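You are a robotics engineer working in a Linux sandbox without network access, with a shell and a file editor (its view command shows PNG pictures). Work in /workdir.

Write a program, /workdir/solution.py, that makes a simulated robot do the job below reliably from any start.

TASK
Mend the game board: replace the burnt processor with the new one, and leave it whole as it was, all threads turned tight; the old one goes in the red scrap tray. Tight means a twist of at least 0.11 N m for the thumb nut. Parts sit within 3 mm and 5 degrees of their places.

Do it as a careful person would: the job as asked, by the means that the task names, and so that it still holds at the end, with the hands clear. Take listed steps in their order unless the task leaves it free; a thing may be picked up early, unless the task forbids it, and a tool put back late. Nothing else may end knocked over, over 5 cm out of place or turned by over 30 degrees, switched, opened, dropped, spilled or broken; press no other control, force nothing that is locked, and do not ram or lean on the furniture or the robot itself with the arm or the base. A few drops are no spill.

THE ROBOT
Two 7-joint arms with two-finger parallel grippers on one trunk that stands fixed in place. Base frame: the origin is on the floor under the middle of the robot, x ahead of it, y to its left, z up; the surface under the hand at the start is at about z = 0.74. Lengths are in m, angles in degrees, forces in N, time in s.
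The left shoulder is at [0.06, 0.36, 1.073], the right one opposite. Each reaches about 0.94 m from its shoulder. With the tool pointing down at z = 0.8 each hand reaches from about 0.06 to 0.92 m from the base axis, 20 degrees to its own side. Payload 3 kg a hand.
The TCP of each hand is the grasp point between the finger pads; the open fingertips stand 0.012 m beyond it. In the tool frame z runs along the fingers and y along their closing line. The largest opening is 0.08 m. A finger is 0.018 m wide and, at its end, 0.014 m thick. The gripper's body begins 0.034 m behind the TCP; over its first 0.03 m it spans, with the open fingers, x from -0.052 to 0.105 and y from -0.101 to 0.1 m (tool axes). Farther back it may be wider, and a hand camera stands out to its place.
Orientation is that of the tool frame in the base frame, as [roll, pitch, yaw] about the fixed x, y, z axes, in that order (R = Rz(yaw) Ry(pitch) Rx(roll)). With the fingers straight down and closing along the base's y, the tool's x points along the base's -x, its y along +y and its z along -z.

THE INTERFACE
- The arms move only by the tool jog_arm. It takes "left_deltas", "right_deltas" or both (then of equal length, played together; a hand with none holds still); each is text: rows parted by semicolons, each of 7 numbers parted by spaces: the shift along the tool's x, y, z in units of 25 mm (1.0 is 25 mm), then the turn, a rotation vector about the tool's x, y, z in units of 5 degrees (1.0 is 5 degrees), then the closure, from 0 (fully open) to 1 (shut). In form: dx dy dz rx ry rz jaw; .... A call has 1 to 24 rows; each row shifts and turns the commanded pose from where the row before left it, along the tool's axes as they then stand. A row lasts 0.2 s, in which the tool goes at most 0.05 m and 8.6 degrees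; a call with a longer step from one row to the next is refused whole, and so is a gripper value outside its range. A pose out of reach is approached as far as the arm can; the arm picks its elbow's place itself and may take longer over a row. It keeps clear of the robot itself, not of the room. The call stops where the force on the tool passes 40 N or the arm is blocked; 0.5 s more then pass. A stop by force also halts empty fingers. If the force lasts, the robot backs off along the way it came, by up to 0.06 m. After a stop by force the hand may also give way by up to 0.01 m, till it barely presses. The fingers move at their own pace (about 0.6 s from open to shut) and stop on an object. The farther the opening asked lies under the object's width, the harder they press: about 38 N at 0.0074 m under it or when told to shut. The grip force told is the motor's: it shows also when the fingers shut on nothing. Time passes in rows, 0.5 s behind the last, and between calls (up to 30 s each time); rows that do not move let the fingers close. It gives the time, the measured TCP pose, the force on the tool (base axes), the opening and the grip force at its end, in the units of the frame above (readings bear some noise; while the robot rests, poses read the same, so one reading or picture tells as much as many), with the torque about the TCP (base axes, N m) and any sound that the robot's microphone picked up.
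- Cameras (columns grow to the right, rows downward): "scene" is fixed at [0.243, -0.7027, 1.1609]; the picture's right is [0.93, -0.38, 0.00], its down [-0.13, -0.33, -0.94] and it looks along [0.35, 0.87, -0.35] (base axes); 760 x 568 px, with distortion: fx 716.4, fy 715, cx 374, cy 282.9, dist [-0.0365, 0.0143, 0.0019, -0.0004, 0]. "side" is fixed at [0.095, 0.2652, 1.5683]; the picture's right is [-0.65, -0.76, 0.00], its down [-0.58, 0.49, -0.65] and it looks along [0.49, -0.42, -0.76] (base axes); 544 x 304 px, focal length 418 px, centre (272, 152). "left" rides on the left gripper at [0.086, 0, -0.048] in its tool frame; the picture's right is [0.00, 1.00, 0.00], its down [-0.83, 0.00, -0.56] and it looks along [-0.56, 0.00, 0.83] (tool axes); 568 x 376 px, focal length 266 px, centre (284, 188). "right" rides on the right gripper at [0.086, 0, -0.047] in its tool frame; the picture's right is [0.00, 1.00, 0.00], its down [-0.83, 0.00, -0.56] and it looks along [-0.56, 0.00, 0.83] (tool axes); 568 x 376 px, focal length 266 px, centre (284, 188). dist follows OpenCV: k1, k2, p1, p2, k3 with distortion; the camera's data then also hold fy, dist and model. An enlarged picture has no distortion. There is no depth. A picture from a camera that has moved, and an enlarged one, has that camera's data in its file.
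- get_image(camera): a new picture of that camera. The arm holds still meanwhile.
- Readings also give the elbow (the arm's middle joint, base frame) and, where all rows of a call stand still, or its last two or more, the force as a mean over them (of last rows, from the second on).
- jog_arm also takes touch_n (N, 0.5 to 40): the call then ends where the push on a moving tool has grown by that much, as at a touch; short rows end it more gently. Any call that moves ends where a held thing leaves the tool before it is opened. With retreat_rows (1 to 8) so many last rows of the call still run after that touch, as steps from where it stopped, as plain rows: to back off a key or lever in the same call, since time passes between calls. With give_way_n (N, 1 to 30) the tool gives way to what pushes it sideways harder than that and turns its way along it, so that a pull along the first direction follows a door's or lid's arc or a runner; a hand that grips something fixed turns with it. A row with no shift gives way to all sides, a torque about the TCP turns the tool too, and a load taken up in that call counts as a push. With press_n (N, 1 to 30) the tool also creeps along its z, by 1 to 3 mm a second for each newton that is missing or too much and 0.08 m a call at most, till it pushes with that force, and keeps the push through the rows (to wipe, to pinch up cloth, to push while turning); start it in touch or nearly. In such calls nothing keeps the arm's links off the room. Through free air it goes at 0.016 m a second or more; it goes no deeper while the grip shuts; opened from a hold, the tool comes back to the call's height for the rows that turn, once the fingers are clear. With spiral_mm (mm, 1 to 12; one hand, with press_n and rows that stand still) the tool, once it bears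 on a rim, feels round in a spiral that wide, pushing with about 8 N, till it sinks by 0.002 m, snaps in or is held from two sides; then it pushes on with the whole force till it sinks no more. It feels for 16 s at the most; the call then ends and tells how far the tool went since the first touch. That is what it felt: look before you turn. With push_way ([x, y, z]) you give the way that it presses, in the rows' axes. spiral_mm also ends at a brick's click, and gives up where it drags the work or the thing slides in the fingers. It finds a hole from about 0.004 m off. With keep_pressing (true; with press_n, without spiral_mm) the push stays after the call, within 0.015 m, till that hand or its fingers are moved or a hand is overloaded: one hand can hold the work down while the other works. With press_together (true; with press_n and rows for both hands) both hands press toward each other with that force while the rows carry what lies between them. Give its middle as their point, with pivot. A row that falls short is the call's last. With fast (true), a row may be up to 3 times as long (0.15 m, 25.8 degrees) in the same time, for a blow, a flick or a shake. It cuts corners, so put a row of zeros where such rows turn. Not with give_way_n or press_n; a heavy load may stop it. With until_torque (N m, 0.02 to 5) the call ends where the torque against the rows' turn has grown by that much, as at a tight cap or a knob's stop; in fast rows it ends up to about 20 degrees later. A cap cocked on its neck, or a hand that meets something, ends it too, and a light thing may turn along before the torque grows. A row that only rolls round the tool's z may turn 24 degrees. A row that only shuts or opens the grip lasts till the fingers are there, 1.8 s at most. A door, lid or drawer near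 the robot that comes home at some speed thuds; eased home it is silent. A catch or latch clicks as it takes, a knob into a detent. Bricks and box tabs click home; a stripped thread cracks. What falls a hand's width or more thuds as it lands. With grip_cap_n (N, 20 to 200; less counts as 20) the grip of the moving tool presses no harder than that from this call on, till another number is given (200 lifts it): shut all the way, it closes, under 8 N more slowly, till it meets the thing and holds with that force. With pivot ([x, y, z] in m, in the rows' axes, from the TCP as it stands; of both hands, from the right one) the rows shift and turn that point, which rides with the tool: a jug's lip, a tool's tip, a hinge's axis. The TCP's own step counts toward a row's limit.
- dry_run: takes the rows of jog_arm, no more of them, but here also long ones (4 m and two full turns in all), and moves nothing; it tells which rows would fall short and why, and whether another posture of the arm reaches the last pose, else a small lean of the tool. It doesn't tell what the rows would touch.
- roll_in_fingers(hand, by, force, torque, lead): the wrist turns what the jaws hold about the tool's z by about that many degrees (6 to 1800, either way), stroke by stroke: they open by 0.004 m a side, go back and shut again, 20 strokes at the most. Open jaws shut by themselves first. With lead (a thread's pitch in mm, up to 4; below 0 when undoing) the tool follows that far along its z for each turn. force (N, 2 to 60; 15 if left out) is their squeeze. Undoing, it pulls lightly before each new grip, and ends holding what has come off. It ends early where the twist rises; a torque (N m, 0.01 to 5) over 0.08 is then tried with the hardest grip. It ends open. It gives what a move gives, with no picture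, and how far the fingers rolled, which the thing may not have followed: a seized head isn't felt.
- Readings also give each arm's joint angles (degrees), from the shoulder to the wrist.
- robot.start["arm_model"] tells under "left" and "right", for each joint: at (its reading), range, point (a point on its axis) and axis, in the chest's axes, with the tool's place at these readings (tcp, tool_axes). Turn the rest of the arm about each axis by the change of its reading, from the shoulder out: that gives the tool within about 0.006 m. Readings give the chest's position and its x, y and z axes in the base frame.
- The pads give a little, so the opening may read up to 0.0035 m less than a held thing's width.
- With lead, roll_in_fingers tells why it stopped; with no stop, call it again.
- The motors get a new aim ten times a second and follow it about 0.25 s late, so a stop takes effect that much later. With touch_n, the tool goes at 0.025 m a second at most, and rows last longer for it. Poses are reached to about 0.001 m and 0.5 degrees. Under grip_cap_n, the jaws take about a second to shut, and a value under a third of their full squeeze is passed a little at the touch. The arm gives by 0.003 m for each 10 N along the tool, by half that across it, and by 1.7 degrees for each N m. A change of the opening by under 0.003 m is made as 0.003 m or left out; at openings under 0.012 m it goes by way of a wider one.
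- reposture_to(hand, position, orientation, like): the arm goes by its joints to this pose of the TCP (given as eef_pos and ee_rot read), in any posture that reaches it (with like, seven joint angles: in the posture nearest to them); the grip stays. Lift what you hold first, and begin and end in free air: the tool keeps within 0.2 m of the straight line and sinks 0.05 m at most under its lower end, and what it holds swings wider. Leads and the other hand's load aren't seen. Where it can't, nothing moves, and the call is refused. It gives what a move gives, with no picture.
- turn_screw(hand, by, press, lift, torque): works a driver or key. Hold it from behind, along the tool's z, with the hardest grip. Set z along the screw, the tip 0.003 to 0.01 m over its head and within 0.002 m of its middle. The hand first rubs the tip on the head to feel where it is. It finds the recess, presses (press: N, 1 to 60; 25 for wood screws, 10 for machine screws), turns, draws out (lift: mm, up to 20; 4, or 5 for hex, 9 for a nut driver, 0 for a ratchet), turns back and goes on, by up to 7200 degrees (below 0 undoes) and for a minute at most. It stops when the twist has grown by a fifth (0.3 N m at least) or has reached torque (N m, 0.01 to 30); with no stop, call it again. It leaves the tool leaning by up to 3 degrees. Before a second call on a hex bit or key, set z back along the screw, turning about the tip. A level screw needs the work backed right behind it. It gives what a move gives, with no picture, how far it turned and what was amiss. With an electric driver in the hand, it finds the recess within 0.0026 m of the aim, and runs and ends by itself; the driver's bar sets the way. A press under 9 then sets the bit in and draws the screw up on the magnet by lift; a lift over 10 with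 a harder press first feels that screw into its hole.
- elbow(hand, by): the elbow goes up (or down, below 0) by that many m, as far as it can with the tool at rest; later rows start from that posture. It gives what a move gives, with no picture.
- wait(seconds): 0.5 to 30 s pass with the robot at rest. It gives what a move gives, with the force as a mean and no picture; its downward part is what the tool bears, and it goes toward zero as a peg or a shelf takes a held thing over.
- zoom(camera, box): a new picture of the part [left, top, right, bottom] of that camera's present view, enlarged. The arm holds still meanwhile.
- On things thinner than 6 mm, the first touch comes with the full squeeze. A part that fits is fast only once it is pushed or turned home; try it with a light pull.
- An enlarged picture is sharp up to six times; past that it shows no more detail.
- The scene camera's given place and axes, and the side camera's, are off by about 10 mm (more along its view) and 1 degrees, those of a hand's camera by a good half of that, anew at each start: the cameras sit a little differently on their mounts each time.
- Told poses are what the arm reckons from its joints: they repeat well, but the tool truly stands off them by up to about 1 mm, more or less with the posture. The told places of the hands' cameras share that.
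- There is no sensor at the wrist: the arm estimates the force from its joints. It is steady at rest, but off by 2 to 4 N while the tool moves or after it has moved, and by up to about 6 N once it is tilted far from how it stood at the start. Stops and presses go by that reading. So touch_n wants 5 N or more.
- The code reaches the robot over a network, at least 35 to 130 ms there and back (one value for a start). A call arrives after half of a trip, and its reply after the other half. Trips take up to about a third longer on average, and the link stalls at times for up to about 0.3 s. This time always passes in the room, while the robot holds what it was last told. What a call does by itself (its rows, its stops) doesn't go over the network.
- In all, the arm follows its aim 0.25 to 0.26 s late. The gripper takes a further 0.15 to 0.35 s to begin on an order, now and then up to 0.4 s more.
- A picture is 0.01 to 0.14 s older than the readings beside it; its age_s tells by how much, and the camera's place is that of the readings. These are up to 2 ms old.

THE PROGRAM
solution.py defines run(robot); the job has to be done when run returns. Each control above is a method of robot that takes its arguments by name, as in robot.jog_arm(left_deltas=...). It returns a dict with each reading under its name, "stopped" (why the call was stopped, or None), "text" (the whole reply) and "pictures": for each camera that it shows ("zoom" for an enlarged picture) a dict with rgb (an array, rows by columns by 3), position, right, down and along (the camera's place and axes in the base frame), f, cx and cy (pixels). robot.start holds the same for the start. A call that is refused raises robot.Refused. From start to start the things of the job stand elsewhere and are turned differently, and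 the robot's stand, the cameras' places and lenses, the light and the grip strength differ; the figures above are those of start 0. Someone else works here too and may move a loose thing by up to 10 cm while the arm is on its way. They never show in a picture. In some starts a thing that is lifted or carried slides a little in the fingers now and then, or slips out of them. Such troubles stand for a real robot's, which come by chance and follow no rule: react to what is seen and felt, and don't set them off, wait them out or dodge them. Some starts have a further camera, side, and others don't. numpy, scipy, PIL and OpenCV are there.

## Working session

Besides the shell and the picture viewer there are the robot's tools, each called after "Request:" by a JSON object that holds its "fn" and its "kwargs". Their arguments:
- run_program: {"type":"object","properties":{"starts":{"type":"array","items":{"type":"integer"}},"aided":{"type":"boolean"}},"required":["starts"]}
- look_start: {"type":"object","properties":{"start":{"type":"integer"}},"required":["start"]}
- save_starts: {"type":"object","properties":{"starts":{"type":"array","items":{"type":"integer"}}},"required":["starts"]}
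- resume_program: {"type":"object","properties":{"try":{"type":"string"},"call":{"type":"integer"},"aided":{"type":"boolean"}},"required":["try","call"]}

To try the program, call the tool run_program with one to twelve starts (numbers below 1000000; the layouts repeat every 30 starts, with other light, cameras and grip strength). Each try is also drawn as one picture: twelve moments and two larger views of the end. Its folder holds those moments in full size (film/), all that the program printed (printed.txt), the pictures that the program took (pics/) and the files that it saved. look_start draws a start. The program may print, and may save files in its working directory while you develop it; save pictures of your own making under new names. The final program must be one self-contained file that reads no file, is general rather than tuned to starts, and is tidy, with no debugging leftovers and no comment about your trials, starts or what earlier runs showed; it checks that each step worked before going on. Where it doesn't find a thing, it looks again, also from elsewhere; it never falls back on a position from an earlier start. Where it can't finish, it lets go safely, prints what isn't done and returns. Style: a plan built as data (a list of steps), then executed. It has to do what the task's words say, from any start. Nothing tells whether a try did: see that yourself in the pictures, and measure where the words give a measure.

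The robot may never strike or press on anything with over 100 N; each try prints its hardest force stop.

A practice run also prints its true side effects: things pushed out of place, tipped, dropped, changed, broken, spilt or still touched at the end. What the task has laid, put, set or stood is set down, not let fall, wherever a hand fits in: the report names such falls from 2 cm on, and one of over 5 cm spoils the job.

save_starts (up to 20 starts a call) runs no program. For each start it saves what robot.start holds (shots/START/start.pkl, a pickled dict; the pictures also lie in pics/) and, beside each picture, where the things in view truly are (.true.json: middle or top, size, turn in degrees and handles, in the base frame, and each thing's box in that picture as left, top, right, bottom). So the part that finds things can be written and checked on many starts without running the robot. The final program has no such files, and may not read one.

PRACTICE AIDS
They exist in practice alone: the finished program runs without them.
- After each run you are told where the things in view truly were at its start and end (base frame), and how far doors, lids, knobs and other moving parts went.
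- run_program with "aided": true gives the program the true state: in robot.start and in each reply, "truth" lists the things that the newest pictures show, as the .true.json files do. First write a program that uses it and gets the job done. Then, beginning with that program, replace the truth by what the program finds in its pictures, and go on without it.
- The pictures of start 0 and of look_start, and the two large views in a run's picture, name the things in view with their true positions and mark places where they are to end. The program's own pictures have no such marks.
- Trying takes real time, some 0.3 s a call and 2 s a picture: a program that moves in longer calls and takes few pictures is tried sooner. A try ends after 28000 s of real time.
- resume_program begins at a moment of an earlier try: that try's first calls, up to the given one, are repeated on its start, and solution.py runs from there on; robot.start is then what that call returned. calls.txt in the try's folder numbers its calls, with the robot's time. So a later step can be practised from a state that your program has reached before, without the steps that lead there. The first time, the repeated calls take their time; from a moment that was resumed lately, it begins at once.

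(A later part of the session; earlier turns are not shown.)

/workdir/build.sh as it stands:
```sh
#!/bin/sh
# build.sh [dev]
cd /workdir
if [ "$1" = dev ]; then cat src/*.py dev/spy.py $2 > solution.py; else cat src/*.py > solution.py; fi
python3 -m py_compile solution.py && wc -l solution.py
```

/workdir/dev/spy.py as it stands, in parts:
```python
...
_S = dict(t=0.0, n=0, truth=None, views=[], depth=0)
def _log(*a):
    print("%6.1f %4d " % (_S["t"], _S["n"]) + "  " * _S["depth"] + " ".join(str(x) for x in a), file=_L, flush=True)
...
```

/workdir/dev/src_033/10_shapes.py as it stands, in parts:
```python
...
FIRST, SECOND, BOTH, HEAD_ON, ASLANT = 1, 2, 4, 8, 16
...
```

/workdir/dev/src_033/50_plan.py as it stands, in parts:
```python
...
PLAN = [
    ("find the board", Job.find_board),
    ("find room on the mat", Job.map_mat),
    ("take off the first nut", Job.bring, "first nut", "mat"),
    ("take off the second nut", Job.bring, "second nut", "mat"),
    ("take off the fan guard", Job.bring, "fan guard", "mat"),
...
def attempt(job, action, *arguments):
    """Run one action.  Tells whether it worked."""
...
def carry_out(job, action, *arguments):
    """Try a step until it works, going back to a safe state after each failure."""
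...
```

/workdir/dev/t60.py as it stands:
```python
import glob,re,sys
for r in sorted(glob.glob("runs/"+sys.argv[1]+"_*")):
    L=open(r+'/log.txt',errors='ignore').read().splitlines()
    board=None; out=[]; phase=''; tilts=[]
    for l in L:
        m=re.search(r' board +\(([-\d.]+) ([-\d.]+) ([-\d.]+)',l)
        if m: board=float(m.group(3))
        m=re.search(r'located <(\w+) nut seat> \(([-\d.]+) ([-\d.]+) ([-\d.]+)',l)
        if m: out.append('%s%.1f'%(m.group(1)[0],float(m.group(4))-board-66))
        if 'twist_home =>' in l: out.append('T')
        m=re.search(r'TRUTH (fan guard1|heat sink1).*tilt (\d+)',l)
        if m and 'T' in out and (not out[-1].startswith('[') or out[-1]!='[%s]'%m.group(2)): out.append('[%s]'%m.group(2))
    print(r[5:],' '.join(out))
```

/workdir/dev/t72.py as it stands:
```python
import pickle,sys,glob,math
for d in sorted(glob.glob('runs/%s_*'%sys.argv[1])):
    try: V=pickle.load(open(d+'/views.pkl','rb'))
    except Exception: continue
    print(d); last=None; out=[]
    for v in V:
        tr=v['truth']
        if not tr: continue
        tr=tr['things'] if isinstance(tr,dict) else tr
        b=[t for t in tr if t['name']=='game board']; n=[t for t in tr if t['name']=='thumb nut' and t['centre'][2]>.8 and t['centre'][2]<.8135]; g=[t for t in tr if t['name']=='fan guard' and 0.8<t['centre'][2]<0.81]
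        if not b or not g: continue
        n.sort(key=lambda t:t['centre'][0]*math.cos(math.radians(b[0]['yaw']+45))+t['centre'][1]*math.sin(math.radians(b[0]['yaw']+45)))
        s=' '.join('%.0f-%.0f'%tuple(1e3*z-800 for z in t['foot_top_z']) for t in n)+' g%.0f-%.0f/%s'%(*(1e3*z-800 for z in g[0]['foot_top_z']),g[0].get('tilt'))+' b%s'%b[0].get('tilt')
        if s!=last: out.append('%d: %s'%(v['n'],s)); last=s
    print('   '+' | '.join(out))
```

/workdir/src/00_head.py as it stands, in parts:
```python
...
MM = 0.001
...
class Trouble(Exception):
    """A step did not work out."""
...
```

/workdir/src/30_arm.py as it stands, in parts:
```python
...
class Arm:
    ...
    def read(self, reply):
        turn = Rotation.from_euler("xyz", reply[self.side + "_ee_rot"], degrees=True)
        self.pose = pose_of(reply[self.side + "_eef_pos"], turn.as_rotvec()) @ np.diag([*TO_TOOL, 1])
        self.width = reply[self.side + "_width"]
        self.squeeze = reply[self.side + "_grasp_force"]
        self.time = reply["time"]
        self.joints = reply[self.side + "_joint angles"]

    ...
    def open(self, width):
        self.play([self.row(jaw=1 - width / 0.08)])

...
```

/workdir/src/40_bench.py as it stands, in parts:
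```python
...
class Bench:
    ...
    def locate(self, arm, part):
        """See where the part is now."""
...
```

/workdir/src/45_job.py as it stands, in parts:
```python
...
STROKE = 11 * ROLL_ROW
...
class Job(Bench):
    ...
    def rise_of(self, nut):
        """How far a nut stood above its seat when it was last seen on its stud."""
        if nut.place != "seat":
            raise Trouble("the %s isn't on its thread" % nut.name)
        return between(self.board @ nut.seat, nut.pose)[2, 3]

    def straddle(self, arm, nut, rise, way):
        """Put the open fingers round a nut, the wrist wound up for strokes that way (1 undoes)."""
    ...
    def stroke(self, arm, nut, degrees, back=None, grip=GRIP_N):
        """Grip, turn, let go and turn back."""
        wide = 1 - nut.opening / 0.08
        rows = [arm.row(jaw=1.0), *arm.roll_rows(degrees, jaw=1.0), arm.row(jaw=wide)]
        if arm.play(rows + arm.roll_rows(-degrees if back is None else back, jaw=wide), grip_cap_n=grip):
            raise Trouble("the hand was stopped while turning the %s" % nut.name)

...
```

Request:
{"fn": "run_program", "kwargs": {"starts": [182,175,112,118,190,243], "aided": true}}

```text
start 182: the program ran to its end; ended at 1052 s after 674 calls; force stops 0; side effects: none; picture: runs/035_start182/film.png
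truly, at the start (base frame, m): game board middle [0.517, 0.113, 0.776], turned -56.0 degrees; heat sink middle [0.506, 0.129, 0.775], turned -56.0 degrees; cooling fan middle [0.506, 0.129, 0.792], turned -56.0 degrees; fan guard middle [0.506, 0.129, 0.803], turned -56.0 degrees; new processor middle [0.548, -0.216, 0.756], turned -111.0 degrees; thumb nut middle [0.478, 0.135, 0.811], turned -56.0 degrees; thumb nut middle [0.534, 0.124, 0.811], turned -56.0 degrees; burnt processor middle [0.506, 0.129, 0.761], turned -56.0 degrees; game scrap top [0.565, 0.336, 0.744], turned -100.0 degrees; red scrap tray middle [0.565, 0.336, 0.755], turned -100.0 degrees; pink spares tray middle [0.548, -0.216, 0.755], turned -111.0 degrees; yellow cloth middle [0.589, 0.537, 0.756], its own corners [[0.565, 0.605, 0.741], [0.514, 0.522, 0.741], [0.644, 0.417, 0.741], [0.684, 0.595, 0.741]], 34% lying open; game board leaflet middle [0.837, 0.139, 0.873], turned -86.0 degrees
truly, at the end (base frame, m): game board middle [0.512, 0.117, 0.776], turned -55.0 degrees; heat sink middle [0.501, 0.134, 0.775], turned -55.0 degrees; cooling fan middle [0.501, 0.133, 0.792], turned -55.0 degrees; fan guard middle [0.501, 0.133, 0.802], turned -55.0 degrees; new processor middle [0.5, 0.133, 0.761], turned -55.0 degrees; thumb nut middle [0.473, 0.138, 0.811], turned -52.0 degrees; thumb nut middle [0.529, 0.128, 0.811], turned 63.0 degrees; burnt processor middle [0.564, 0.337, 0.748], turned -103.0 degrees; game scrap top [0.565, 0.336, 0.744], turned -100.0 degrees; orange t-shirt middle [0.599, -0.48, 0.77], its own corners (two of the hem, then the upper outer ends) [[0.521, -0.459, 0.742], [0.588, -0.509, 0.745], [0.586, -0.565, 0.741], [0.543, -0.391, 0.741]], the middle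 of its top edge [0.696, -0.505, 0.749], 18% lying open; yellow cloth middle [0.589, 0.537, 0.756], its own corners [[0.565, 0.605, 0.741], [0.514, 0.522, 0.741], [0.644, 0.417, 0.741], [0.684, 0.595, 0.741]], 34% lying open; red scrap tray middle [0.565, 0.336, 0.755], turned -100.0 degrees; pink spares tray middle [0.548, -0.216, 0.755], turned -111.0 degrees
truly, parts that move: brown mailer right inner wall turns from 90 (shut) to 0 (open) degrees: 0 at the start, 0 to 0 on the way, 0 at the end
[0.2/-0.3 g[0]] s-(36:72 28:273) [0.1/0.3 g[0]] s+(20:261 20:37 20:1 28:18 36:17 200:29 200:3) [0.1/-0.3 g[0]] f+(36:0 200:0) f-(36:262 28:269) [1.0/-0.4 g[1]] f+(20:261 20:215 20:46 28:0 36:0 200:0 200:0) [0.1/-0.3 g[0]]
The board is mended.
sim time 1052, calls 674

start 175: the program ran to its end; ended at 1253 s after 716 calls; force stops 0; side effects: none; picture: runs/035_start175/film.png
truly, at the start (base frame, m): game board middle [0.488, -0.122, 0.776], turned -32.0 degrees; heat sink middle [0.471, -0.112, 0.775], turned -32.0 degrees; cooling fan middle [0.471, -0.112, 0.792], turned -32.0 degrees; fan guard middle [0.471, -0.112, 0.803], turned -32.0 degrees; new processor middle [0.605, -0.356, 0.756], turned -85.0 degrees; thumb nut middle [0.443, -0.118, 0.811], turned -32.0 degrees; thumb nut middle [0.499, -0.106, 0.811], turned -32.0 degrees; game scrap top [0.601, 0.23, 0.744], turned -94.0 degrees; pink spares tray middle [0.605, -0.356, 0.755], turned -85.0 degrees; red scrap tray middle [0.601, 0.23, 0.755], turned -94.0 degrees; orange t-shirt middle [0.649, -0.58, 0.77], its own corners (two of the hem, then the upper outer ends) [[0.571, -0.559, 0.742], [0.638, -0.609, 0.745], [0.636, -0.665, 0.741], [0.593, -0.491, 0.741]],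 the middle of its top edge [0.746, -0.605, 0.749], 18% lying open; game board leaflet middle [0.857, -0.098, 0.873], turned -79.0 degrees; dust washer middle [0.9, -0.152, 1.307], turned -90.0 degrees
truly, at the end (base frame, m): game board middle [0.486, -0.122, 0.776], turned -32.0 degrees; heat sink middle [0.469, -0.112, 0.775], turned -32.0 degrees; cooling fan middle [0.469, -0.111, 0.792], turned -32.0 degrees; fan guard middle [0.468, -0.111, 0.802], turned -32.0 degrees; new processor middle [0.469, -0.112, 0.761], turned -32.0 degrees; thumb nut middle [0.441, -0.118, 0.811], turned 10.0 degrees; thumb nut middle [0.496, -0.106, 0.811], turned 105.0 degrees; burnt processor middle [0.604, 0.232, 0.748], turned -66.0 degrees; game scrap top [0.601, 0.23, 0.744], turned -94.0 degrees; orange t-shirt middle [0.649, -0.58, 0.77], its own corners (two of the hem, then the upper outer ends) [[0.571, -0.559, 0.742], [0.638, -0.609, 0.745], [0.636, -0.665, 0.741], [0.593, -0.491, 0.741]], the middle of its top edge [0.746, -0.605, 0.749], 18% lying open; yellow cloth middle [0.639, 0.437, 0.756], its own corners [[0.615, 0.505, 0.741], [0.564, 0.422, 0.741], [0.694, 0.317, 0.741], [0.734, 0.495, 0.741]], 34% lying open; teal handheld middle [0.57, 0.61, 0.749], turned 0.0 degrees; pink spares tray middle [0.605, -0.356, 0.755], turned -85.0 degrees; brown mailer right inner wall middle [0.426, 0.67, 0.741], turned to 0.0 degrees (shut 90.0, open 0.0); brown mailer right back ear middle [0.51, 0.743, 0.741], turned to 0.0 degrees (shut 90.0, open 0.0); brown mailer right lid wing middle [0.597, 0.754, 0.741], turned to 0.0 degrees (shut 90.0, open 0.0)
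truly, parts that move: brown mailer right inner wall turns from 90 (shut) to 0 (open) degrees: 0 at the start, 0 to 0 on the way, 0 at the end; brown mailer right back ear turns from 90 (shut) to 0 (open) degrees: 0 at the start, 0 to 0 on the way, 0 at the end; brown mailer right lid wing turns from 90 (shut) to 0 (open) degrees: 0 at the start, 0 to 0 on the way, 0 at the end; brown mailer right wall top turns from 90 (shut) to 0 (open) degrees: 0 at the start, 0 to 0 on the way, 0 at the end; brown mailer right outer wall turns from 90 (shut) to 0 (open) degrees: -0 at the start, -0 to -0 on the way, -0 at the end
  trouble: the grip missed the fan
[-0.0/-0.3 g[0]] s-(36:3 28:1) [0.1/-0.3 g[0]] s+(20:0 20:1 20:0 28:0 36:1 200:12 200:3) [-0.0/-0.3 g[0]] f+(36:1 200:0) f-(36:263 28:244) [1.1/-0.3 g[1]] f+(20:263 20:221 20:23 28:0 36:0 200:0 200:0) [0.1/-0.3 g[0]]
The board is mended.
sim time 1253, calls 716

start 112: the program ran to its end; ended at 1177 s after 697 calls; force stops 0; side effects: none; picture: runs/035_start112/film.png
truly, at the start (base frame, m): game board middle [0.588, -0.091, 0.776], turned -101.0 degrees; heat sink middle [0.592, -0.071, 0.775], turned -101.0 degrees; cooling fan middle [0.592, -0.071, 0.792], turned -101.0 degrees; fan guard middle [0.592, -0.071, 0.803], turned -101.0 degrees; new processor middle [0.604, -0.29, 0.756], turned -87.0 degrees; thumb nut middle [0.577, -0.048, 0.811], turned -101.0 degrees; thumb nut middle [0.608, -0.095, 0.811], turned -101.0 degrees; burnt processor middle [0.592, -0.071, 0.761], turned -101.0 degrees; game scrap top [0.594, 0.192, 0.744], turned -74.0 degrees; pink spares tray middle [0.604, -0.29, 0.755], turned -87.0 degrees; red scrap tray middle [0.594, 0.192, 0.755],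 turned -74.0 degrees; orange t-shirt middle [0.649, -0.58, 0.77], its own corners (two of the hem, then the upper outer ends) [[0.571, -0.559, 0.742], [0.638, -0.609, 0.745], [0.636, -0.665, 0.741], [0.593, -0.491, 0.741]], the middle of its top edge [0.746, -0.605, 0.749], 18% lying open; large orange button middle [0.898, -0.35, 1.309], turned -90.0 degrees; large green button middle [0.898, -0.294, 1.309], turned -90.0 degrees; yellow cloth middle [0.639, 0.437, 0.756], its own corners [[0.615, 0.505, 0.741], [0.564, 0.422, 0.741], [0.694, 0.317, 0.741], [0.734, 0.495, 0.741]], 34% lying open; game board leaflet middle [0.868, -0.164, 0.873], turned -82.0 degrees
truly, at the end (base frame, m): game board middle [0.589, -0.091, 0.776], turned -104.0 degrees; heat sink middle [0.593, -0.071, 0.774], turned -104.0 degrees; cooling fan middle [0.593, -0.071, 0.792], turned -104.0 degrees; fan guard middle [0.593, -0.071, 0.802], turned -104.0 degrees; new processor middle [0.593, -0.071, 0.761], turned -104.0 degrees; thumb nut middle [0.579, -0.047, 0.811], turned -43.0 degrees; thumb nut middle [0.608, -0.095, 0.811], turned -52.0 degrees; burnt processor middle [0.597, 0.191, 0.748], turned -71.0 degrees; game scrap top [0.595, 0.192, 0.744], turned -74.0 degrees; orange t-shirt middle [0.649, -0.58, 0.77], its own corners (two of the hem, then the upper outer ends) [[0.571, -0.559, 0.742], [0.638, -0.609, 0.745], [0.636, -0.665, 0.741], [0.593, -0.491, 0.741]], the middle of its top edge [0.746, -0.605, 0.749], 18% lying open; yellow cloth middle [0.639, 0.437, 0.756], its own corners [[0.615, 0.505, 0.741], [0.564, 0.422, 0.741], [0.694, 0.317, 0.741], [0.734, 0.495, 0.741]], 34% lying open; teal handheld middle [0.57, 0.61, 0.749], turned 0.0 degrees; pink spares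 tray middle [0.604, -0.29, 0.755], turned -87.0 degrees; brown mailer right lid wing middle [0.597, 0.754, 0.741], turned to 0.0 degrees (shut 90.0, open 0.0); red scrap tray middle [0.595, 0.192, 0.755], turned -74.0 degrees; brown mailer lid middle [0.596, 0.86, 0.741], turned to -0.0 degrees (shut 90.0, open 0.0)
truly, parts that move: brown mailer right inner wall turns from 90 (shut) to 0 (open) degrees: 0 at the start, 0 to 0 on the way, 0 at the end; brown mailer right back ear turns from 90 (shut) to 0 (open) degrees: 0 at the start, 0 to 0 on the way, 0 at the end; brown mailer right lid wing turns from 90 (shut) to 0 (open) degrees: 0 at the start, 0 to 0 on the way, 0 at the end; brown mailer right wall top turns from 90 (shut) to 0 (open) degrees: 0 at the start, 0 to 0 on the way, 0 at the end; brown mailer right outer wall turns from 90 (shut) to 0 (open) degrees: -0 at the start, -0 to -0 on the way, -0 at the end; brown mailer lid turns from 90 (shut) to 0 (open) degrees: -0 at the start, -0 to -0 on the way, -0 at the end
  trouble: the grip missed the fan
  trouble: the second nut has shifted in the fingers
[0.3/0.0 g[0]] s-(36:30 28:1) [0.3/-0.0 g[0]] s+(20:1 20:-1 20:1 28:0 36:13 200:0 200:1) [0.3/-0.1 g[0]] f+(36:2 200:2) f-(36:264 28:266) [1.3/-0.0 g[1]] f+(20:257 20:203 20:0 28:1 36:0 200:-1 200:0) [0.3/0.0 g[0]]
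The board is mended.
sim time 1176, calls 697

start 118: the program ran to its end; ended at 1101 s after 657 calls; force stops 0; side effects: none; picture: runs/035_start118/film.png
truly, at the start (base frame, m): game board middle [0.618, 0.107, 0.776], turned -73.0 degrees; heat sink middle [0.612, 0.126, 0.775], turned -73.0 degrees; cooling fan middle [0.612, 0.126, 0.792], turned -73.0 degrees; fan guard middle [0.612, 0.127, 0.803], turned -73.0 degrees; new processor middle [0.606, -0.267, 0.756], turned -114.0 degrees; thumb nut middle [0.587, 0.14, 0.811], turned -73.0 degrees; thumb nut middle [0.637, 0.113, 0.811], turned -73.0 degrees; burnt processor middle [0.612, 0.126, 0.761], turned -73.0 degrees; game scrap top [0.591, 0.356, 0.744], turned -85.0 degrees; red scrap tray middle [0.591, 0.356, 0.755], turned -85.0 degrees; pink spares tray middle [0.606, -0.267, 0.755], turned -114.0 degrees; yellow cloth middle [0.639, 0.537, 0.756], its own corners [[0.615, 0.605, 0.741], [0.564, 0.522, 0.741], [0.694, 0.417, 0.741], [0.734, 0.595, 0.741]], 34% lying open; game board leaflet middle [0.89, -0.077, 0.873], turned -104.0 degrees; orange t-shirt middle [0.649, -0.48, 0.77], its own corners (two of the hem, then the upper outer ends) [[0.571, -0.459, 0.742], [0.638, -0.509, 0.745], [0.636, -0.565, 0.741], [0.593, -0.391, 0.741]], the middle of its top edge [0.746, -0.505, 0.749], 18% lying open
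truly, at the end (base frame, m): game board middle [0.614, 0.114, 0.776], turned -73.0 degrees; heat sink middle [0.609, 0.133, 0.775], turned -74.0 degrees; cooling fan middle [0.608, 0.133, 0.792], turned -73.0 degrees; fan guard middle [0.608, 0.132, 0.802], turned -74.0 degrees; new processor middle [0.609, 0.132, 0.761], turned -72.0 degrees; thumb nut middle [0.583, 0.146, 0.811], turned -119.0 degrees; thumb nut middle [0.633, 0.119, 0.811], turned 10.0 degrees; burnt processor middle [0.591, 0.357, 0.748], turned -84.0 degrees; game scrap top [0.591, 0.356, 0.744], turned -85.0 degrees; orange t-shirt middle [0.649, -0.48, 0.77], its own corners (two of the hem, then the upper outer ends) [[0.571, -0.459, 0.742], [0.638, -0.509, 0.745], [0.636, -0.565, 0.741], [0.593, -0.391, 0.741]], the middle of its top edge [0.746, -0.505, 0.749], 18% lying open; yellow cloth middle [0.639, 0.537, 0.756], its own corners [[0.615, 0.605, 0.741], [0.564, 0.522, 0.741], [0.694, 0.417, 0.741], [0.734, 0.595, 0.741]], 34% lying open; red scrap tray middle [0.591, 0.356, 0.755], turned -85.0 degrees; pink spares tray middle [0.606, -0.267, 0.755], turned -114.0 degrees
truly, parts that move: brown mailer right inner wall turns from 90 (shut) to 0 (open) degrees: 0 at the start, 0 to 0 on the way, 0 at the end; brown mailer right wall top turns from 90 (shut) to 0 (open) degrees: 0 at the start, 0 to 0 on the way, 0 at the end; brown mailer right outer wall turns from 90 (shut) to 0 (open) degrees: -0 at the start, -0 to -0 on the way, -0 at the end
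  trouble: a pose is out of the left arm's reach
[0.1/-0.4 g[0]] s-(36:3 28:1) [-0.0/-0.3 g[0]] s+(20:1 20:-1 20:0 28:1 36:1 200:4 200:1) [-0.0/-0.4 g[0]] f+(36:1 200:0) f-(36:264 28:262) [1.1/-0.4 g[1]] f+(20:263 20:242 20:21 28:0 36:0 200:0 200:0) [0.1/-0.3 g[0]]
The board is mended.
sim time 1100, calls 657

start 190: the program ran to its end; ended at 1196 s after 737 calls; force stops 0; side effects: none; picture: runs/035_start190/film.png
truly, at the start (base frame, m): game board middle [0.496, 0.055, 0.776], turned -144.0 degrees; heat sink middle [0.512, 0.066, 0.775], turned -144.0 degrees; cooling fan middle [0.512, 0.067, 0.792], turned -144.0 degrees; fan guard middle [0.513, 0.067, 0.803], turned -144.0 degrees; new processor middle [0.605, -0.261, 0.756], turned -77.0 degrees; thumb nut middle [0.517, 0.094, 0.811], turned -144.0 degrees; thumb nut middle [0.508, 0.038, 0.811], turned -144.0 degrees; burnt processor middle [0.512, 0.066, 0.761], turned -144.0 degrees; game scrap top [0.601, 0.296, 0.744], turned -89.0 degrees; pink spares tray middle [0.605, -0.261, 0.755], turned -77.0 degrees; red scrap tray middle [0.601, 0.296, 0.755], turned -89.0 degrees; orange t-shirt middle [0.649, -0.48, 0.77], its own corners (two of the hem, then the upper outer ends) [[0.571, -0.459, 0.742], [0.638, -0.509, 0.745], [0.636, -0.565, 0.741], [0.593, -0.391, 0.741]], the middle of its top edge [0.746, -0.505, 0.749], 18% lying open; game board leaflet middle [0.875, 0.019, 0.873], turned -99.0 degrees
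truly, at the end (base frame, m): game board middle [0.495, 0.06, 0.776], turned -145.0 degrees; heat sink middle [0.512, 0.071, 0.775], turned -145.0 degrees; cooling fan middle [0.512, 0.072, 0.792], turned -145.0 degrees; fan guard middle [0.512, 0.072, 0.802], turned -145.0 degrees; new processor middle [0.512, 0.072, 0.761], turned -145.0 degrees; thumb nut middle [0.517, 0.1, 0.811], turned -172.0 degrees; thumb nut middle [0.507, 0.044, 0.811], turned -118.0 degrees; burnt processor middle [0.603, 0.295, 0.748], turned -90.0 degrees; game scrap top [0.601, 0.296, 0.744], turned -89.0 degrees; orange t-shirt middle [0.649, -0.48, 0.77], its own corners (two of the hem, then the upper outer ends) [[0.571, -0.459, 0.742], [0.638, -0.509, 0.745], [0.636, -0.565, 0.741], [0.593, -0.391, 0.741]], the middle of its top edge [0.746, -0.505, 0.749], 18% lying open; yellow cloth middle [0.639, 0.537, 0.756], its own corners [[0.615, 0.605, 0.741], [0.564, 0.522, 0.741], [0.694, 0.417, 0.741], [0.734, 0.595, 0.741]], 34% lying open; teal handheld middle [0.57, 0.71, 0.749], turned 0.0 degrees; red scrap tray middle [0.601, 0.296, 0.755], turned -89.0 degrees; pink spares tray middle [0.605, -0.261, 0.755], turned -77.0 degrees; brown mailer right lid wing middle [0.597, 0.854, 0.741], turned to 0.0 degrees (shut 90.0, open 0.0)
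truly, parts that move: brown mailer right back ear turns from 90 (shut) to 0 (open) degrees: 0 at the start, 0 to 0 on the way, 0 at the end; brown mailer right lid wing turns from 90 (shut) to 0 (open) degrees: 0 at the start, 0 to 0 on the way, 0 at the end
  trouble: a pose is out of the left arm's reach
  trouble: the first nut has shifted in the fingers
[0.3/-0.2 g[0]] s-(36:259 28:268) [0.2/0.7 g[0]] s+(20:260 20:226 20:4 28:11 36:13 200:16 200:3) [0.3/-0.2 g[0]] f+(36:0 200:0) f-(36:263 28:263) [1.3/-0.2 g[1]] f+(20:260 20:247 20:20 28:-1 36:0 200:1 200:-1) [0.4/-0.2 g[0]]
The board is mended.
sim time 1196, calls 737

start 243: the program ran to its end; ended at 1089 s after 700 calls; force stops 0; side effects: none; picture: runs/035_start243/film.png
truly, at the start (base frame, m): game board middle [0.687, 0.075, 0.776], turned -108.0 degrees; heat sink middle [0.693, 0.094, 0.775], turned -108.0 degrees; cooling fan middle [0.693, 0.094, 0.792], turned -108.0 degrees; fan guard middle [0.693, 0.094, 0.803], turned -108.0 degrees; new processor middle [0.759, -0.267, 0.756], turned -108.0 degrees; thumb nut middle [0.68, 0.119, 0.811], turned -108.0 degrees; thumb nut middle [0.706, 0.069, 0.811], turned -108.0 degrees; burnt processor middle [0.693, 0.094, 0.761], turned -108.0 degrees; game scrap top [0.741, 0.287, 0.744], turned -85.0 degrees; red scrap tray middle [0.741, 0.287, 0.755], turned -85.0 degrees; pink spares tray middle [0.759, -0.267, 0.755], turned -108.0 degrees
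truly, at the end (base frame, m): game board middle [0.685, 0.076, 0.776], turned -108.0 degrees; heat sink middle [0.692, 0.094, 0.775], turned -108.0 degrees; cooling fan middle [0.692, 0.095, 0.792], turned -108.0 degrees; fan guard middle [0.692, 0.095, 0.802], turned -108.0 degrees; new processor middle [0.692, 0.095, 0.761], turned -108.0 degrees; thumb nut middle [0.678, 0.12, 0.811], turned 178.0 degrees; thumb nut middle [0.704, 0.07, 0.811], turned -75.0 degrees; burnt processor middle [0.741, 0.287, 0.748], turned -84.0 degrees; game scrap top [0.741, 0.287, 0.744], turned -85.0 degrees; orange t-shirt middle [0.799, -0.53, 0.77], its own corners (two of the hem, then the upper outer ends) [[0.721, -0.509, 0.742], [0.788, -0.559, 0.745], [0.786, -0.615, 0.741], [0.743, -0.441, 0.741]], the middle of its top edge [0.896, -0.555, 0.749], 18% lying open; yellow cloth middle [0.789, 0.487, 0.756], its own corners [[0.765, 0.555, 0.741], [0.714, 0.472, 0.741], [0.844, 0.367, 0.741], [0.884, 0.545, 0.741]], 34% lying open; red scrap tray middle [0.741, 0.287, 0.755], turned -85.0 degrees; pink spares tray middle [0.759, -0.267, 0.755], turned -108.0 degrees
truly, parts that move: brown mailer right inner wall turns from 90 (shut) to 0 (open) degrees: 0 at the start, 0 to 0 on the way, 0 at the end; brown mailer right wall top turns from 90 (shut) to 0 (open) degrees: 0 at the start, 0 to 0 on the way, 0 at the end; brown mailer right outer wall turns from 90 (shut) to 0 (open) degrees: -0 at the start, -0 to -0 on the way, -0 at the end
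[-0.1/-0.3 g[0]] s-(36:223 28:271) [-0.0/0.6 g[0]] s+(20:263 20:184 20:2 28:17 36:8 200:27 200:3) [0.1/-0.3 g[0]] f+(36:1 200:0) f-(36:256 28:268) [1.0/-0.3 g[1]] f+(20:261 20:240 20:23 28:0 36:0 200:0 200:0) [0.0/-0.2 g[0]]
The board is mended.
sim time 1089, calls 700
```

```bash
cd /workdir
python3 dev/t72.py 023 | sed 's/.*|  g0-6\/0 b0 |//'; python3 dev/t60.py 023; cat dev/x_tight2.py; cat runs/032_start*/printed.txt runs/031_start*/printed.txt
```

```text
runs/023_start105
   5: 6-17 6-17 g0-6/0 b0 | 46: 8-19 6-17 g0-6/0 b0 | 64: 6-17 g0-6/0 b0 | 104: 8-19 g0-6/0 b0 | 116:  g0-6/0 b0 | 448: 7-18 g0-6/0 b0 | 462: 6-17 g0-6/0 b0 | 483: 5-16 g-1-8/3 b0 | 522: 5-16 7-18 g-1-7/2 b0 | 539: 5-16 6-17 g-1-6/1 b0 | 559: 5-16 6-17 g-1-6/0 b0
runs/023_start110
   4: 6-17 6-17 g0-6/0 b0 | 47: 8-19 6-17 g0-6/0 b0 | 63: 6-17 g0-6/0 b0 | 102: 8-19 g0-6/0 b0 | 115:  g0-6/0 b0 | 440: 8-19 g0-6/0 b0 | 453: 6-17 g0-6/0 b0 | 469: 5-16 g-1-7/1 b0 | 508: 5-16 8-19 g-1-7/2 b0 | 522: 5-16 6-17 g-1-6/0 b0 | 541: 5-16 5-16 g-1-6/0 b0
runs/023_start112
   4: 6-17 6-17 g0-6/0 b0 | 44: 8-19 6-17 g0-6/0 b0 | 54: 6-17 g0-6/0 b0 | 88: 8-19 g0-6/0 b0 | 101:  g0-6/0 b0 | 410: 8-19 g0-6/0 b0 | 422: 5-16 g-1-6/0 b0 | 441: 5-16 g-1-6/1 b0 | 483: 5-16 g-1-7/1 b0 | 498: 5-16 8-19 g-1-7/2 b0 | 516: 5-16 6-17 g-1-6/0 b0
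runs/023_start113
   4: 6-17 6-17 g0-6/0 b0 | 46: 8-19 6-17 g0-6/0 b0 | 61: 6-17 g0-6/0 b0 | 98: 8-19 g0-6/0 b0 | 109:  g0-6/0 b0 | 438: 7-18 g0-6/0 b0 | 452: 6-17 g0-6/0 b0 | 476: 5-16 g-1-7/1 b0 | 514: 5-16 7-18 g-1-7/1 b0 | 529: 5-16 5-16 g-1-5/0 b0
runs/023_start114
   4: 6-17 6-17 g0-6/0 b0 | 43: 8-19 6-17 g0-6/0 b0 | 55: 6-17 g0-6/0 b0 | 95: 8-19 g0-6/0 b0 | 106:  g0-6/0 b0 | 461: 8-19 g0-6/0 b0 | 473: 5-16 g-1-6/0 b0 | 489: 5-16 g-1-7/1 b0 | 524: 5-16 8-19 g-1-7/2 b0 | 541: 5-16 6-17 g-1-6/0 b0 | 564: 5-16 5-16 g-1-5/0 b0
runs/023_start115
   5: 6-17 6-17 g0-6/0 b0 | 52: 8-19 6-17 g0-6/0 b0 | 67: 6-17 g0-6/0 b0 | 113: 8-19 g0-6/0 b0 | 126:  g0-6/0 b0 | 430: 8-19 g0-6/0 b0 | 442: 5-16 g-1-6/0 b0 | 462: 5-16 g-1-6/1 b0 | 502: 5-16 8-19 g-1-6/1 b0 | 516: 5-16 6-17 g-1-6/0 b0 | 535: 5-16 5-16 g-1-5/0 b0
runs/023_start116
   4: 6-17 6-17 g0-6/0 b0 | 44: 8-19 6-17 g0-6/0 b0 | 56: 6-17 g0-6/0 b0 | 93: 8-19 g0-6/0 b0 | 106:  g0-6/0 b0 | 416: 7-18 g0-6/0 b0 | 429: 5-16 g-1-6/1 b0 | 447: 5-16 g-1-7/1 b0 | 465: 5-16 g-1-7/2 b0 | 479: 5-16 7-18 g-1-7/2 b0 | 497: 5-16 6-17 g-1-6/0 b0
runs/023_start117
   5: 6-17 6-17 g0-6/0 b0 | 45: 8-19 6-17 g0-6/0 b0 | 58: 6-17 g0-6/0 b0 | 93: 8-19 g0-6/0 b0 | 106:  g0-6/0 b0 | 468: 7-18 g0-6/0 b0 | 483: 5-16 g-1-7/1 b0 | 502: 5-16 g-1-7/2 b0 | 543: 5-16 7-18 g-1-7/2 b0 | 556: 5-16 6-17 g-1-6/0 b0
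runs/023_start118
   4: 6-17 6-17 g0-6/0 b0 | 46: 8-19 6-17 g0-6/0 b0 | 61: 6-17 g0-6/0 b0 | 104: 8-19 g0-6/0 b0 | 118:  g0-6/0 b0 | 444: 7-18 g0-6/0 b0 | 456: 5-16 g-1-7/2 b0 | 535: 5-16 7-18 g-1-7/2 b0 | 552: 5-16 6-17 g-1-6/0 b0
runs/023_start119
   4: 6-17 6-17 g0-6/0 b0 | 43: 8-19 6-17 g0-6/0 b0 | 53: 6-17 g0-6/0 b0 | 109: 8-19 g0-6/0 b0 | 122:  g0-6/0 b0 | 422: 7-18 g0-6/0 b0 | 434: 5-16 g-1-6/1 b0 | 486: 5-16 8-19 g-1-7/2 b0 | 504: 5-16 6-17 g-1-6/0 b0
runs/023_start120
   4: 6-17 6-17 g0-6/0 b0 | 41: 8-19 6-17 g0-6/0 b0 | 54: 6-17 g0-6/0 b0 | 107: 8-19 g0-6/0 b0 | 119:  g0-6/0 b0 | 412: 7-18 g0-6/0 b0 | 431: 5-16 g-1-7/1 b0 | 474: 5-16 g-1-7/2 b0 | 488: 5-16 8-19 g-1-7/2 b0 | 501: 5-16 6-17 g-1-6/0 b0
runs/023_start121
   5: 6-17 6-17 g0-6/0 b0 | 45: 8-19 6-17 g0-6/0 b0 | 61: 6-17 g0-6/0 b0 | 103: 8-19 g0-6/0 b0 | 118:  g0-6/0 b0 | 423: 8-19 g0-6/0 b0 | 437: 6-17 g0-6/0 b0 | 457: 5-16 g-1-6/1 b0 | 494: 5-16 8-19 g-1-6/1 b0 | 507: 5-16 6-17 g-1-6/0 b0 | 524: 5-16 5-16 g-1-5/0 b0
023_start105 f-0.5 f1.5 f3.6 s-0.2 s1.9 s3.5 f3.2 f1.1 f-0.4 T [3] s3.7 [2] s1.5 [1] s-0.1 T [0] f-0.7 T
023_start110 f0.1 f2.1 f3.6 s0.1 s2.1 s3.7 f4.2 f2.2 f0.0 T [1] s4.1 [2] s2.0 [0] s0.0 T [0] f0.0 T
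023_start112 f0.6 f2.7 f3.6 s0.2 s2.3 s3.9 f4.6 f2.6 f0.5 T [1] s4.3 [2] s2.3 [0] s0.3 T f0.4 T
023_start113 f-0.4 f1.7 f3.8 s-0.1 s2.1 s3.6 f3.3 f1.3 f-0.2 T [1] s3.7 s1.7 [0] s-0.3 T f-0.5 T
023_start114 f0.3 f2.6 f3.6 s0.2 s2.2 s3.8 f4.5 f2.5 f0.2 T [1] s4.2 [2] s2.1 [0] s0.0 T [0] f0.2 T
023_start115 f-0.1 f2.0 f3.5 s0.0 s2.0 s3.6 f3.9 f2.1 f-0.2 T [1] s4.0 [1] s2.0 [0] s-0.1 T f-0.2 T
023_start116 f0.3 f2.4 f3.4 s0.0 s2.1 s3.7 f4.0 f2.0 f0.0 T [2] s3.9 s1.8 [0] s0.0 T f0.0 T
023_start117 f0.0 f2.0 f3.5 s0.0 s2.1 s3.6 f3.8 f1.7 f-0.3 T [2] s3.8 [2] s1.6 [0] s0.0 T [0] f-0.3 T
023_start118 f-0.1 f1.8 f3.4 s-0.2 s1.9 s3.6 f3.6 f1.6 f-0.3 T [2] s3.7 [2] s1.6 [0] s-0.1 T [0] f-0.4 T
023_start119 f0.2 f2.6 f3.5 s0.0 s1.9 s3.5 f4.2 f2.0 f0.1 T s4.0 [2] s1.9 [0] s0.0 T f-0.5 T
023_start120 f0.1 f2.2 f3.8 s-0.1 s2.0 s3.7 f4.0 f1.8 f-0.1 T [2] s4.0 s1.9 [0] s0.1 T f-0.3 T
023_start121 f-0.1 f2.0 f3.5 s0.1 s2.1 s3.7 f4.1 f2.0 f-0.1 T [1] s4.3 s2.1 [0] s0.0 T [0] f-0.3 T


# ======================= development only: does the angle at which a stroke ends matter?
def _yaw(job, arm, nut):
    job.robot.get_image(camera=arm.side)
    tr = _S["truth"]; tr = tr["things"] if isinstance(tr, dict) else tr
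    at = (job.board @ nut.seat)[:2, 3]
    t = min((t for t in tr if t["name"] == "thumb nut"), key=lambda t: math.dist(t["centre"][:2], at))
    b = [t["yaw"] for t in tr if t["name"] == "game board"][0]
    return t["yaw"] - b if math.dist(t["centre"][:2], at) < 0.01 else math.nan
def _exp(job):
    arm = job.ready(job.arm_for(job.board))
    nut = job.parts["first nut"]; job.locate(arm, nut)
    job.straddle(arm, nut, 0.0, -1); top = arm.aim
    y0 = _yaw(job, arm, nut); rel = lambda: wrapped(_yaw(job, arm, nut) - y0)
    wide = 1 - nut.opening / 0.08
    def plain(cap):
        return lambda: arm.play([arm.row(jaw=1.0), *arm.roll_rows(-190, jaw=1.0), arm.row(jaw=wide)], grip_cap_n=cap)
    def moving(cap):
        return lambda: arm.play([arm.row(jaw=1.0), *arm.roll_rows(-110, jaw=1.0), *arm.roll_rows(-80, 16, jaw=wide)], grip_cap_n=cap)
    def only_grip():
        arm.shut(); arm.open(nut.opening)
    def roll():
        r = job.robot.roll_in_fingers(hand=arm.side, by=180, lead=0.7, force=20, torque=0.15); arm.read(r); arm.aim = arm.pose
        arm.open(nut.opening)
    def grip_after():
        here = arm.aim; plain(28)(); arm.move(here, 190); only_grip()
    def twist():
        job.twist_home(arm, nut)
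    for label, way in (("plain28", plain(28)), ("plain36", plain(36)), ("moving36", moving(36)), ("grip only", grip_after), ("twist_home", twist), ("roll", roll)):
        out = []
        for phase in range(0, 60, 5) if label != "roll" else range(0, 60, 10):
            p = top @ pose_at(yaw=-phase); arm.move(p, arm.swing(p))
            way(); out.append("%+.0f" % rel())
        print(label, " ".join(out))
        job.see_board(arm); job.straddle(arm, nut, 0.0, -1); top = arm.aim
PLAN[1:] = [("exp", _exp)]
ATTEMPTS = 1
plain28 +0 +0 +0 +0 +0 +0 +0 -1 +0 +0 +0 +0
plain36 +0 +0 +0 +0 +0 +0 +0 +0 +0 +0 +0 +0
moving36 +0 +0 +0 +0 +0 +0 +0 +0 +0 +0 +0 +0
grip only +0 +0 +0 +0 +0 +0 +0 +0 +0 +0 +0 +0
twist_home +0 +2 +2 +4 +2 +0 +0 +0 +0 +0 +0 +0
roll +0 +0 +0 +0 +0 +0
The board is mended.
sim time 671, calls 407
plain28 +0 +0 +0 +0 +0 +0 +0 +0 +0 +0 +0 +0
plain36 +0 +0 +0 +0 +0 +0 +0 +0 +0 +0 +0 +0
moving36 +0 +0 +0 +0 +0 +0 +0 +0 +0 +0 +0 +0
grip only +0 -1 +0 +0 +0 +0 +0 +0 +0 +0 +0 +0
twist_home +0 +0 +0 +0 +0 +0 +0 +0 +0 +0 +0 +0
roll +0 +0 +0 +0 +0 +0
The board is mended.
sim time 685, calls 408
first nut | twist_home +43>+7; slow28 +43>+0; fast28 +43>+0; slow20 +42>+0; roll.15 +42>+0; slow35 +43>+0; slow200 +42>+0; twist_home +42>+6
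second nut | twist_home +41>+7; slow28 +41>+0; fast28 +41>+0; slow20 +41>+0; roll.15 +41>+0; slow35 +41>+0; slow200 +41>+0; twist_home +41>+0
The board is mended.
sim time 370, calls 234
first nut | twist_home +44>+0; slow28 +44>+0; fast28 +44>+0; slow20 +44>+0; roll.15 +43>+0; slow35 +44>+0; slow200 +44>+0; twist_home +44>+0
second nut | twist_home +39>+0; slow28 +40>+0; fast28 +40>+0; slow20 +40>+0; roll.15 +40>+0; slow35 +40>+0; slow200 +40>+0; twist_home +40>+0
The board is mended.
sim time 369, calls 235
```

```bash
cd /workdir; for r in 182 175 112 118 190 243; do echo == $r; grep -c "unwind *$" runs/035_start$r/log.txt; grep -n "repo\|!! .*OutOfReach" runs/035_start$r/log.txt | sed 's/  */ /g; s/{.*}//' | cut -c1-130 | head -14; done
```

```text
== 182
1
583: 314.1 172 . repo l n1  -> [580.5, 519.8, 999.7] w64.3 g0 F[0.9, 1.2, 0.7] M0.06 j7 -17 
== 175
3
432: 303.8 135 . repo r n1  -> [579.8, -520.1, 999.8] w64.2 g0 F[-0.3, -1.8, 1.4] M-0.03 j7 -17 
767: 475.2 248 . repo r n1  -> [579.7, -519.9, 999.8] w63.6 g0 F[0.6, -1.3, 0.2] M-0.13 j7 -17 
1557: 844.6 491 . repo r n1  -> [580.0, -519.9, 1000.1] w28.2 g0 F[1.8, -1.5, -0.2] M-0.12 j7 -17 
== 112
4
378: 283.7 118 . repo r n1  -> [579.7, -519.9, 999.8] w28.2 g0 F[-0.2, -1.5, 0.5] M0.06 j7 -17 
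745: 443.2 236 . repo r n1  -> [579.7, -520.6, 999.4] w63.5 g0 F[0.0, 1.3, 1.9] M0.09 j7 -17 
1437: 777.5 463 . repo r n1  -> [580.3, -519.8, 999.8] w27.9 g0 F[-0.1, -0.1, 2.1] M0.18 j7 -17 
== 118
2
391: 254.2 121 !! set_down OutOfReach a pose is out of the left arm's reach
392: 254.2 121 !! park OutOfReach a pose is out of the left arm's reach
393: 254.2 121 !! bring OutOfReach a pose is out of the left arm's reach
411: 266.9 125 . repo l n1  -> [580.3, 520.6, 1000.4] w15.1 g27 F[3.0, 1.3, -0.3] M0.35 j7 -18 
709: 414.4 224 . repo l n1  -> [580.2, 520.1, 1000.0] w63.7 g0 F[2.8, 1.4, -0.6] M0.33 j7 -17 
== 190
2
358: 261.6 114 !! set_down OutOfReach a pose is out of the left arm's reach
359: 261.6 114 !! park OutOfReach a pose is out of the left arm's reach
360: 261.6 114 !! bring OutOfReach a pose is out of the left arm's reach
378: 273.2 118 . repo l n1  -> [579.5, 520.2, 1000.3] w15.2 g24 F[0.5, 0.1, 1.3] M-0.32 j7 -17 
679: 419.3 219 . repo l n1  -> [580.3, 519.8, 999.9] w63.5 g0 F[2.1, 0.2, 1.3] M0.16 j7 -17 
== 243
0
```

```bash
cd /workdir; cat > dev/x_tight4.py <<'EOF'

# ======================= development only: what decides whether a nut meets a hard stop?
def _state(job, arm, nut):
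    job.robot.get_image(camera=arm.side)
    tr = _S["truth"]; tr = tr["things"] if isinstance(tr, dict) else tr
    at = (job.board @ nut.seat)[:2, 3]
    t = min((t for t in tr if t["name"] == "thumb nut"), key=lambda t: math.dist(t["centre"][:2], at))
    b = [t["yaw"] for t in tr if t["name"] == "game board"][0]
    return t["yaw"] - b if math.dist(t["centre"][:2], at) < 0.01 else math.nan
def _rises(job):
    out, arm = [], job.active
    for name in ("first nut", "second nut"):
        if job.parts[name].place != "seat": out.append("-"); continue
        job.locate(arm, job.parts[name]); out.append("%.1f" % (job.rise_of(job.parts[name]) / MM))
    tr = _S["truth"]; tr = tr["things"] if isinstance(tr, dict) else tr
    return "[%s g%s]" % ("/".join(out), "".join(str(t.get("tilt")) for t in tr if t["name"] == "fan guard"))
def _strokes(job, nut, way, grips):
    arm = job.active
    job.straddle(arm, nut, job.rise_of(nut) - MM * (way < 0), way); y = _state(job, arm, nut); out = []
    for grip in grips:
        job.stroke(arm, nut, way * STROKE, grip=grip); z = _state(job, arm, nut)
        d = (z - y) * way; out.append((d + 30) % 360 - 30); y = z
    return "%s%s(%s =%.0f)" % (nut.name[0], "+" if way < 0 else "-", " ".join("%d:%.0f" % p for p in zip(grips, out)), sum(out))
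def _do(job, action, *a):
    if not carry_out(job, action, *a): raise Trouble("gave up")
def _say(*a): print(*a); _log("SAY", *a)
def _roll(job, nut):
    arm = job.active; job.straddle(arm, nut, job.rise_of(nut), -1); texts = []
    for _ in range(3):
        r = job.robot.roll_in_fingers(hand=arm.side, by=1800, lead=0.7, torque=0.15); arm.read(r); arm.aim = arm.pose
        texts.append(" ".join(l for l in r["text"].split("\n") if not l.startswith(("left", "right", "time", "chest")))[-130:])
        if "torque" in texts[-1] or "twist" in texts[-1]: break
    arm.open(nut.opening)
    return "roll{%s}" % texts[-1]
def _exp(job):
    kind = min({"A": (0.567, 0.032), "B": (0.636, 0.055), "b": (0.654, -0.061), "C": (0.592, -0.071), "D": (0.612, 0.126)}.items(), key=lambda kv: math.dist(kv[1], job.board[:2, 3]))[0]
    f, s = job.parts["first nut"], job.parts["second nut"]; ramp = (20, 20, 28, 36)
    _say(kind, _rises(job))
    if kind == "A":
        _say(_strokes(job, f, 1, (28, 28)), _rises(job), _strokes(job, f, -1, (20,) + ramp), _rises(job))
        _say(_strokes(job, f, 1, (28,) * 5), _rises(job), _strokes(job, f, -1, (20,) * 4 + ramp), _rises(job))
        _do(job, Job.bring, "first nut", "mat"); _do(job, Job.run_down, "first nut", 1 * MM)
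        _say("off and on", _rises(job), _strokes(job, f, -1, (20, 20) + ramp), _rises(job))
    elif kind == "D":
        _say(_strokes(job, f, 1, (28,) * 4), _strokes(job, s, 1, (28,) * 4), _rises(job), _strokes(job, f, -1, (20,) * 3 + ramp), _rises(job),
             _strokes(job, s, -1, (20,) * 3 + ramp), _rises(job))
        _do(job, Job.bring, "second nut", "mat")
        _say("second off", _strokes(job, f, 1, (28,) * 2), _rises(job), _strokes(job, f, -1, (20,) + ramp), _rises(job))
    else:
        _do(job, Job.bring, "first nut", "mat"); _do(job, Job.bring, "second nut", "mat")
        if kind in "Bb":
            for nut in (f, s):
                if kind == "b": job.stroke = lambda *a, **k: job.active.open(0.028)
                _do(job, Job.bring, nut.name, "seat"); job.__dict__.pop("stroke", None)
                _say(_rises(job), _roll(job, nut), _rises(job))
        else:
            _do(job, Job.run_down, "first nut", 1 * MM); _do(job, Job.run_down, "second nut", 1 * MM)
            _say(_rises(job))
            for _ in range(4):
                _say(_strokes(job, f, -1, (20,)), _strokes(job, s, -1, (20,)), _rises(job))
        _say(_strokes(job, f, -1, ramp), _strokes(job, s, -1, ramp), _rises(job))
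PLAN[2:] = [("exp", lambda job: attempt(job, _exp)), PLAN[-1]]
EOF
./build.sh dev dev/x_tight4.py
```

```text
1916 solution.py
```

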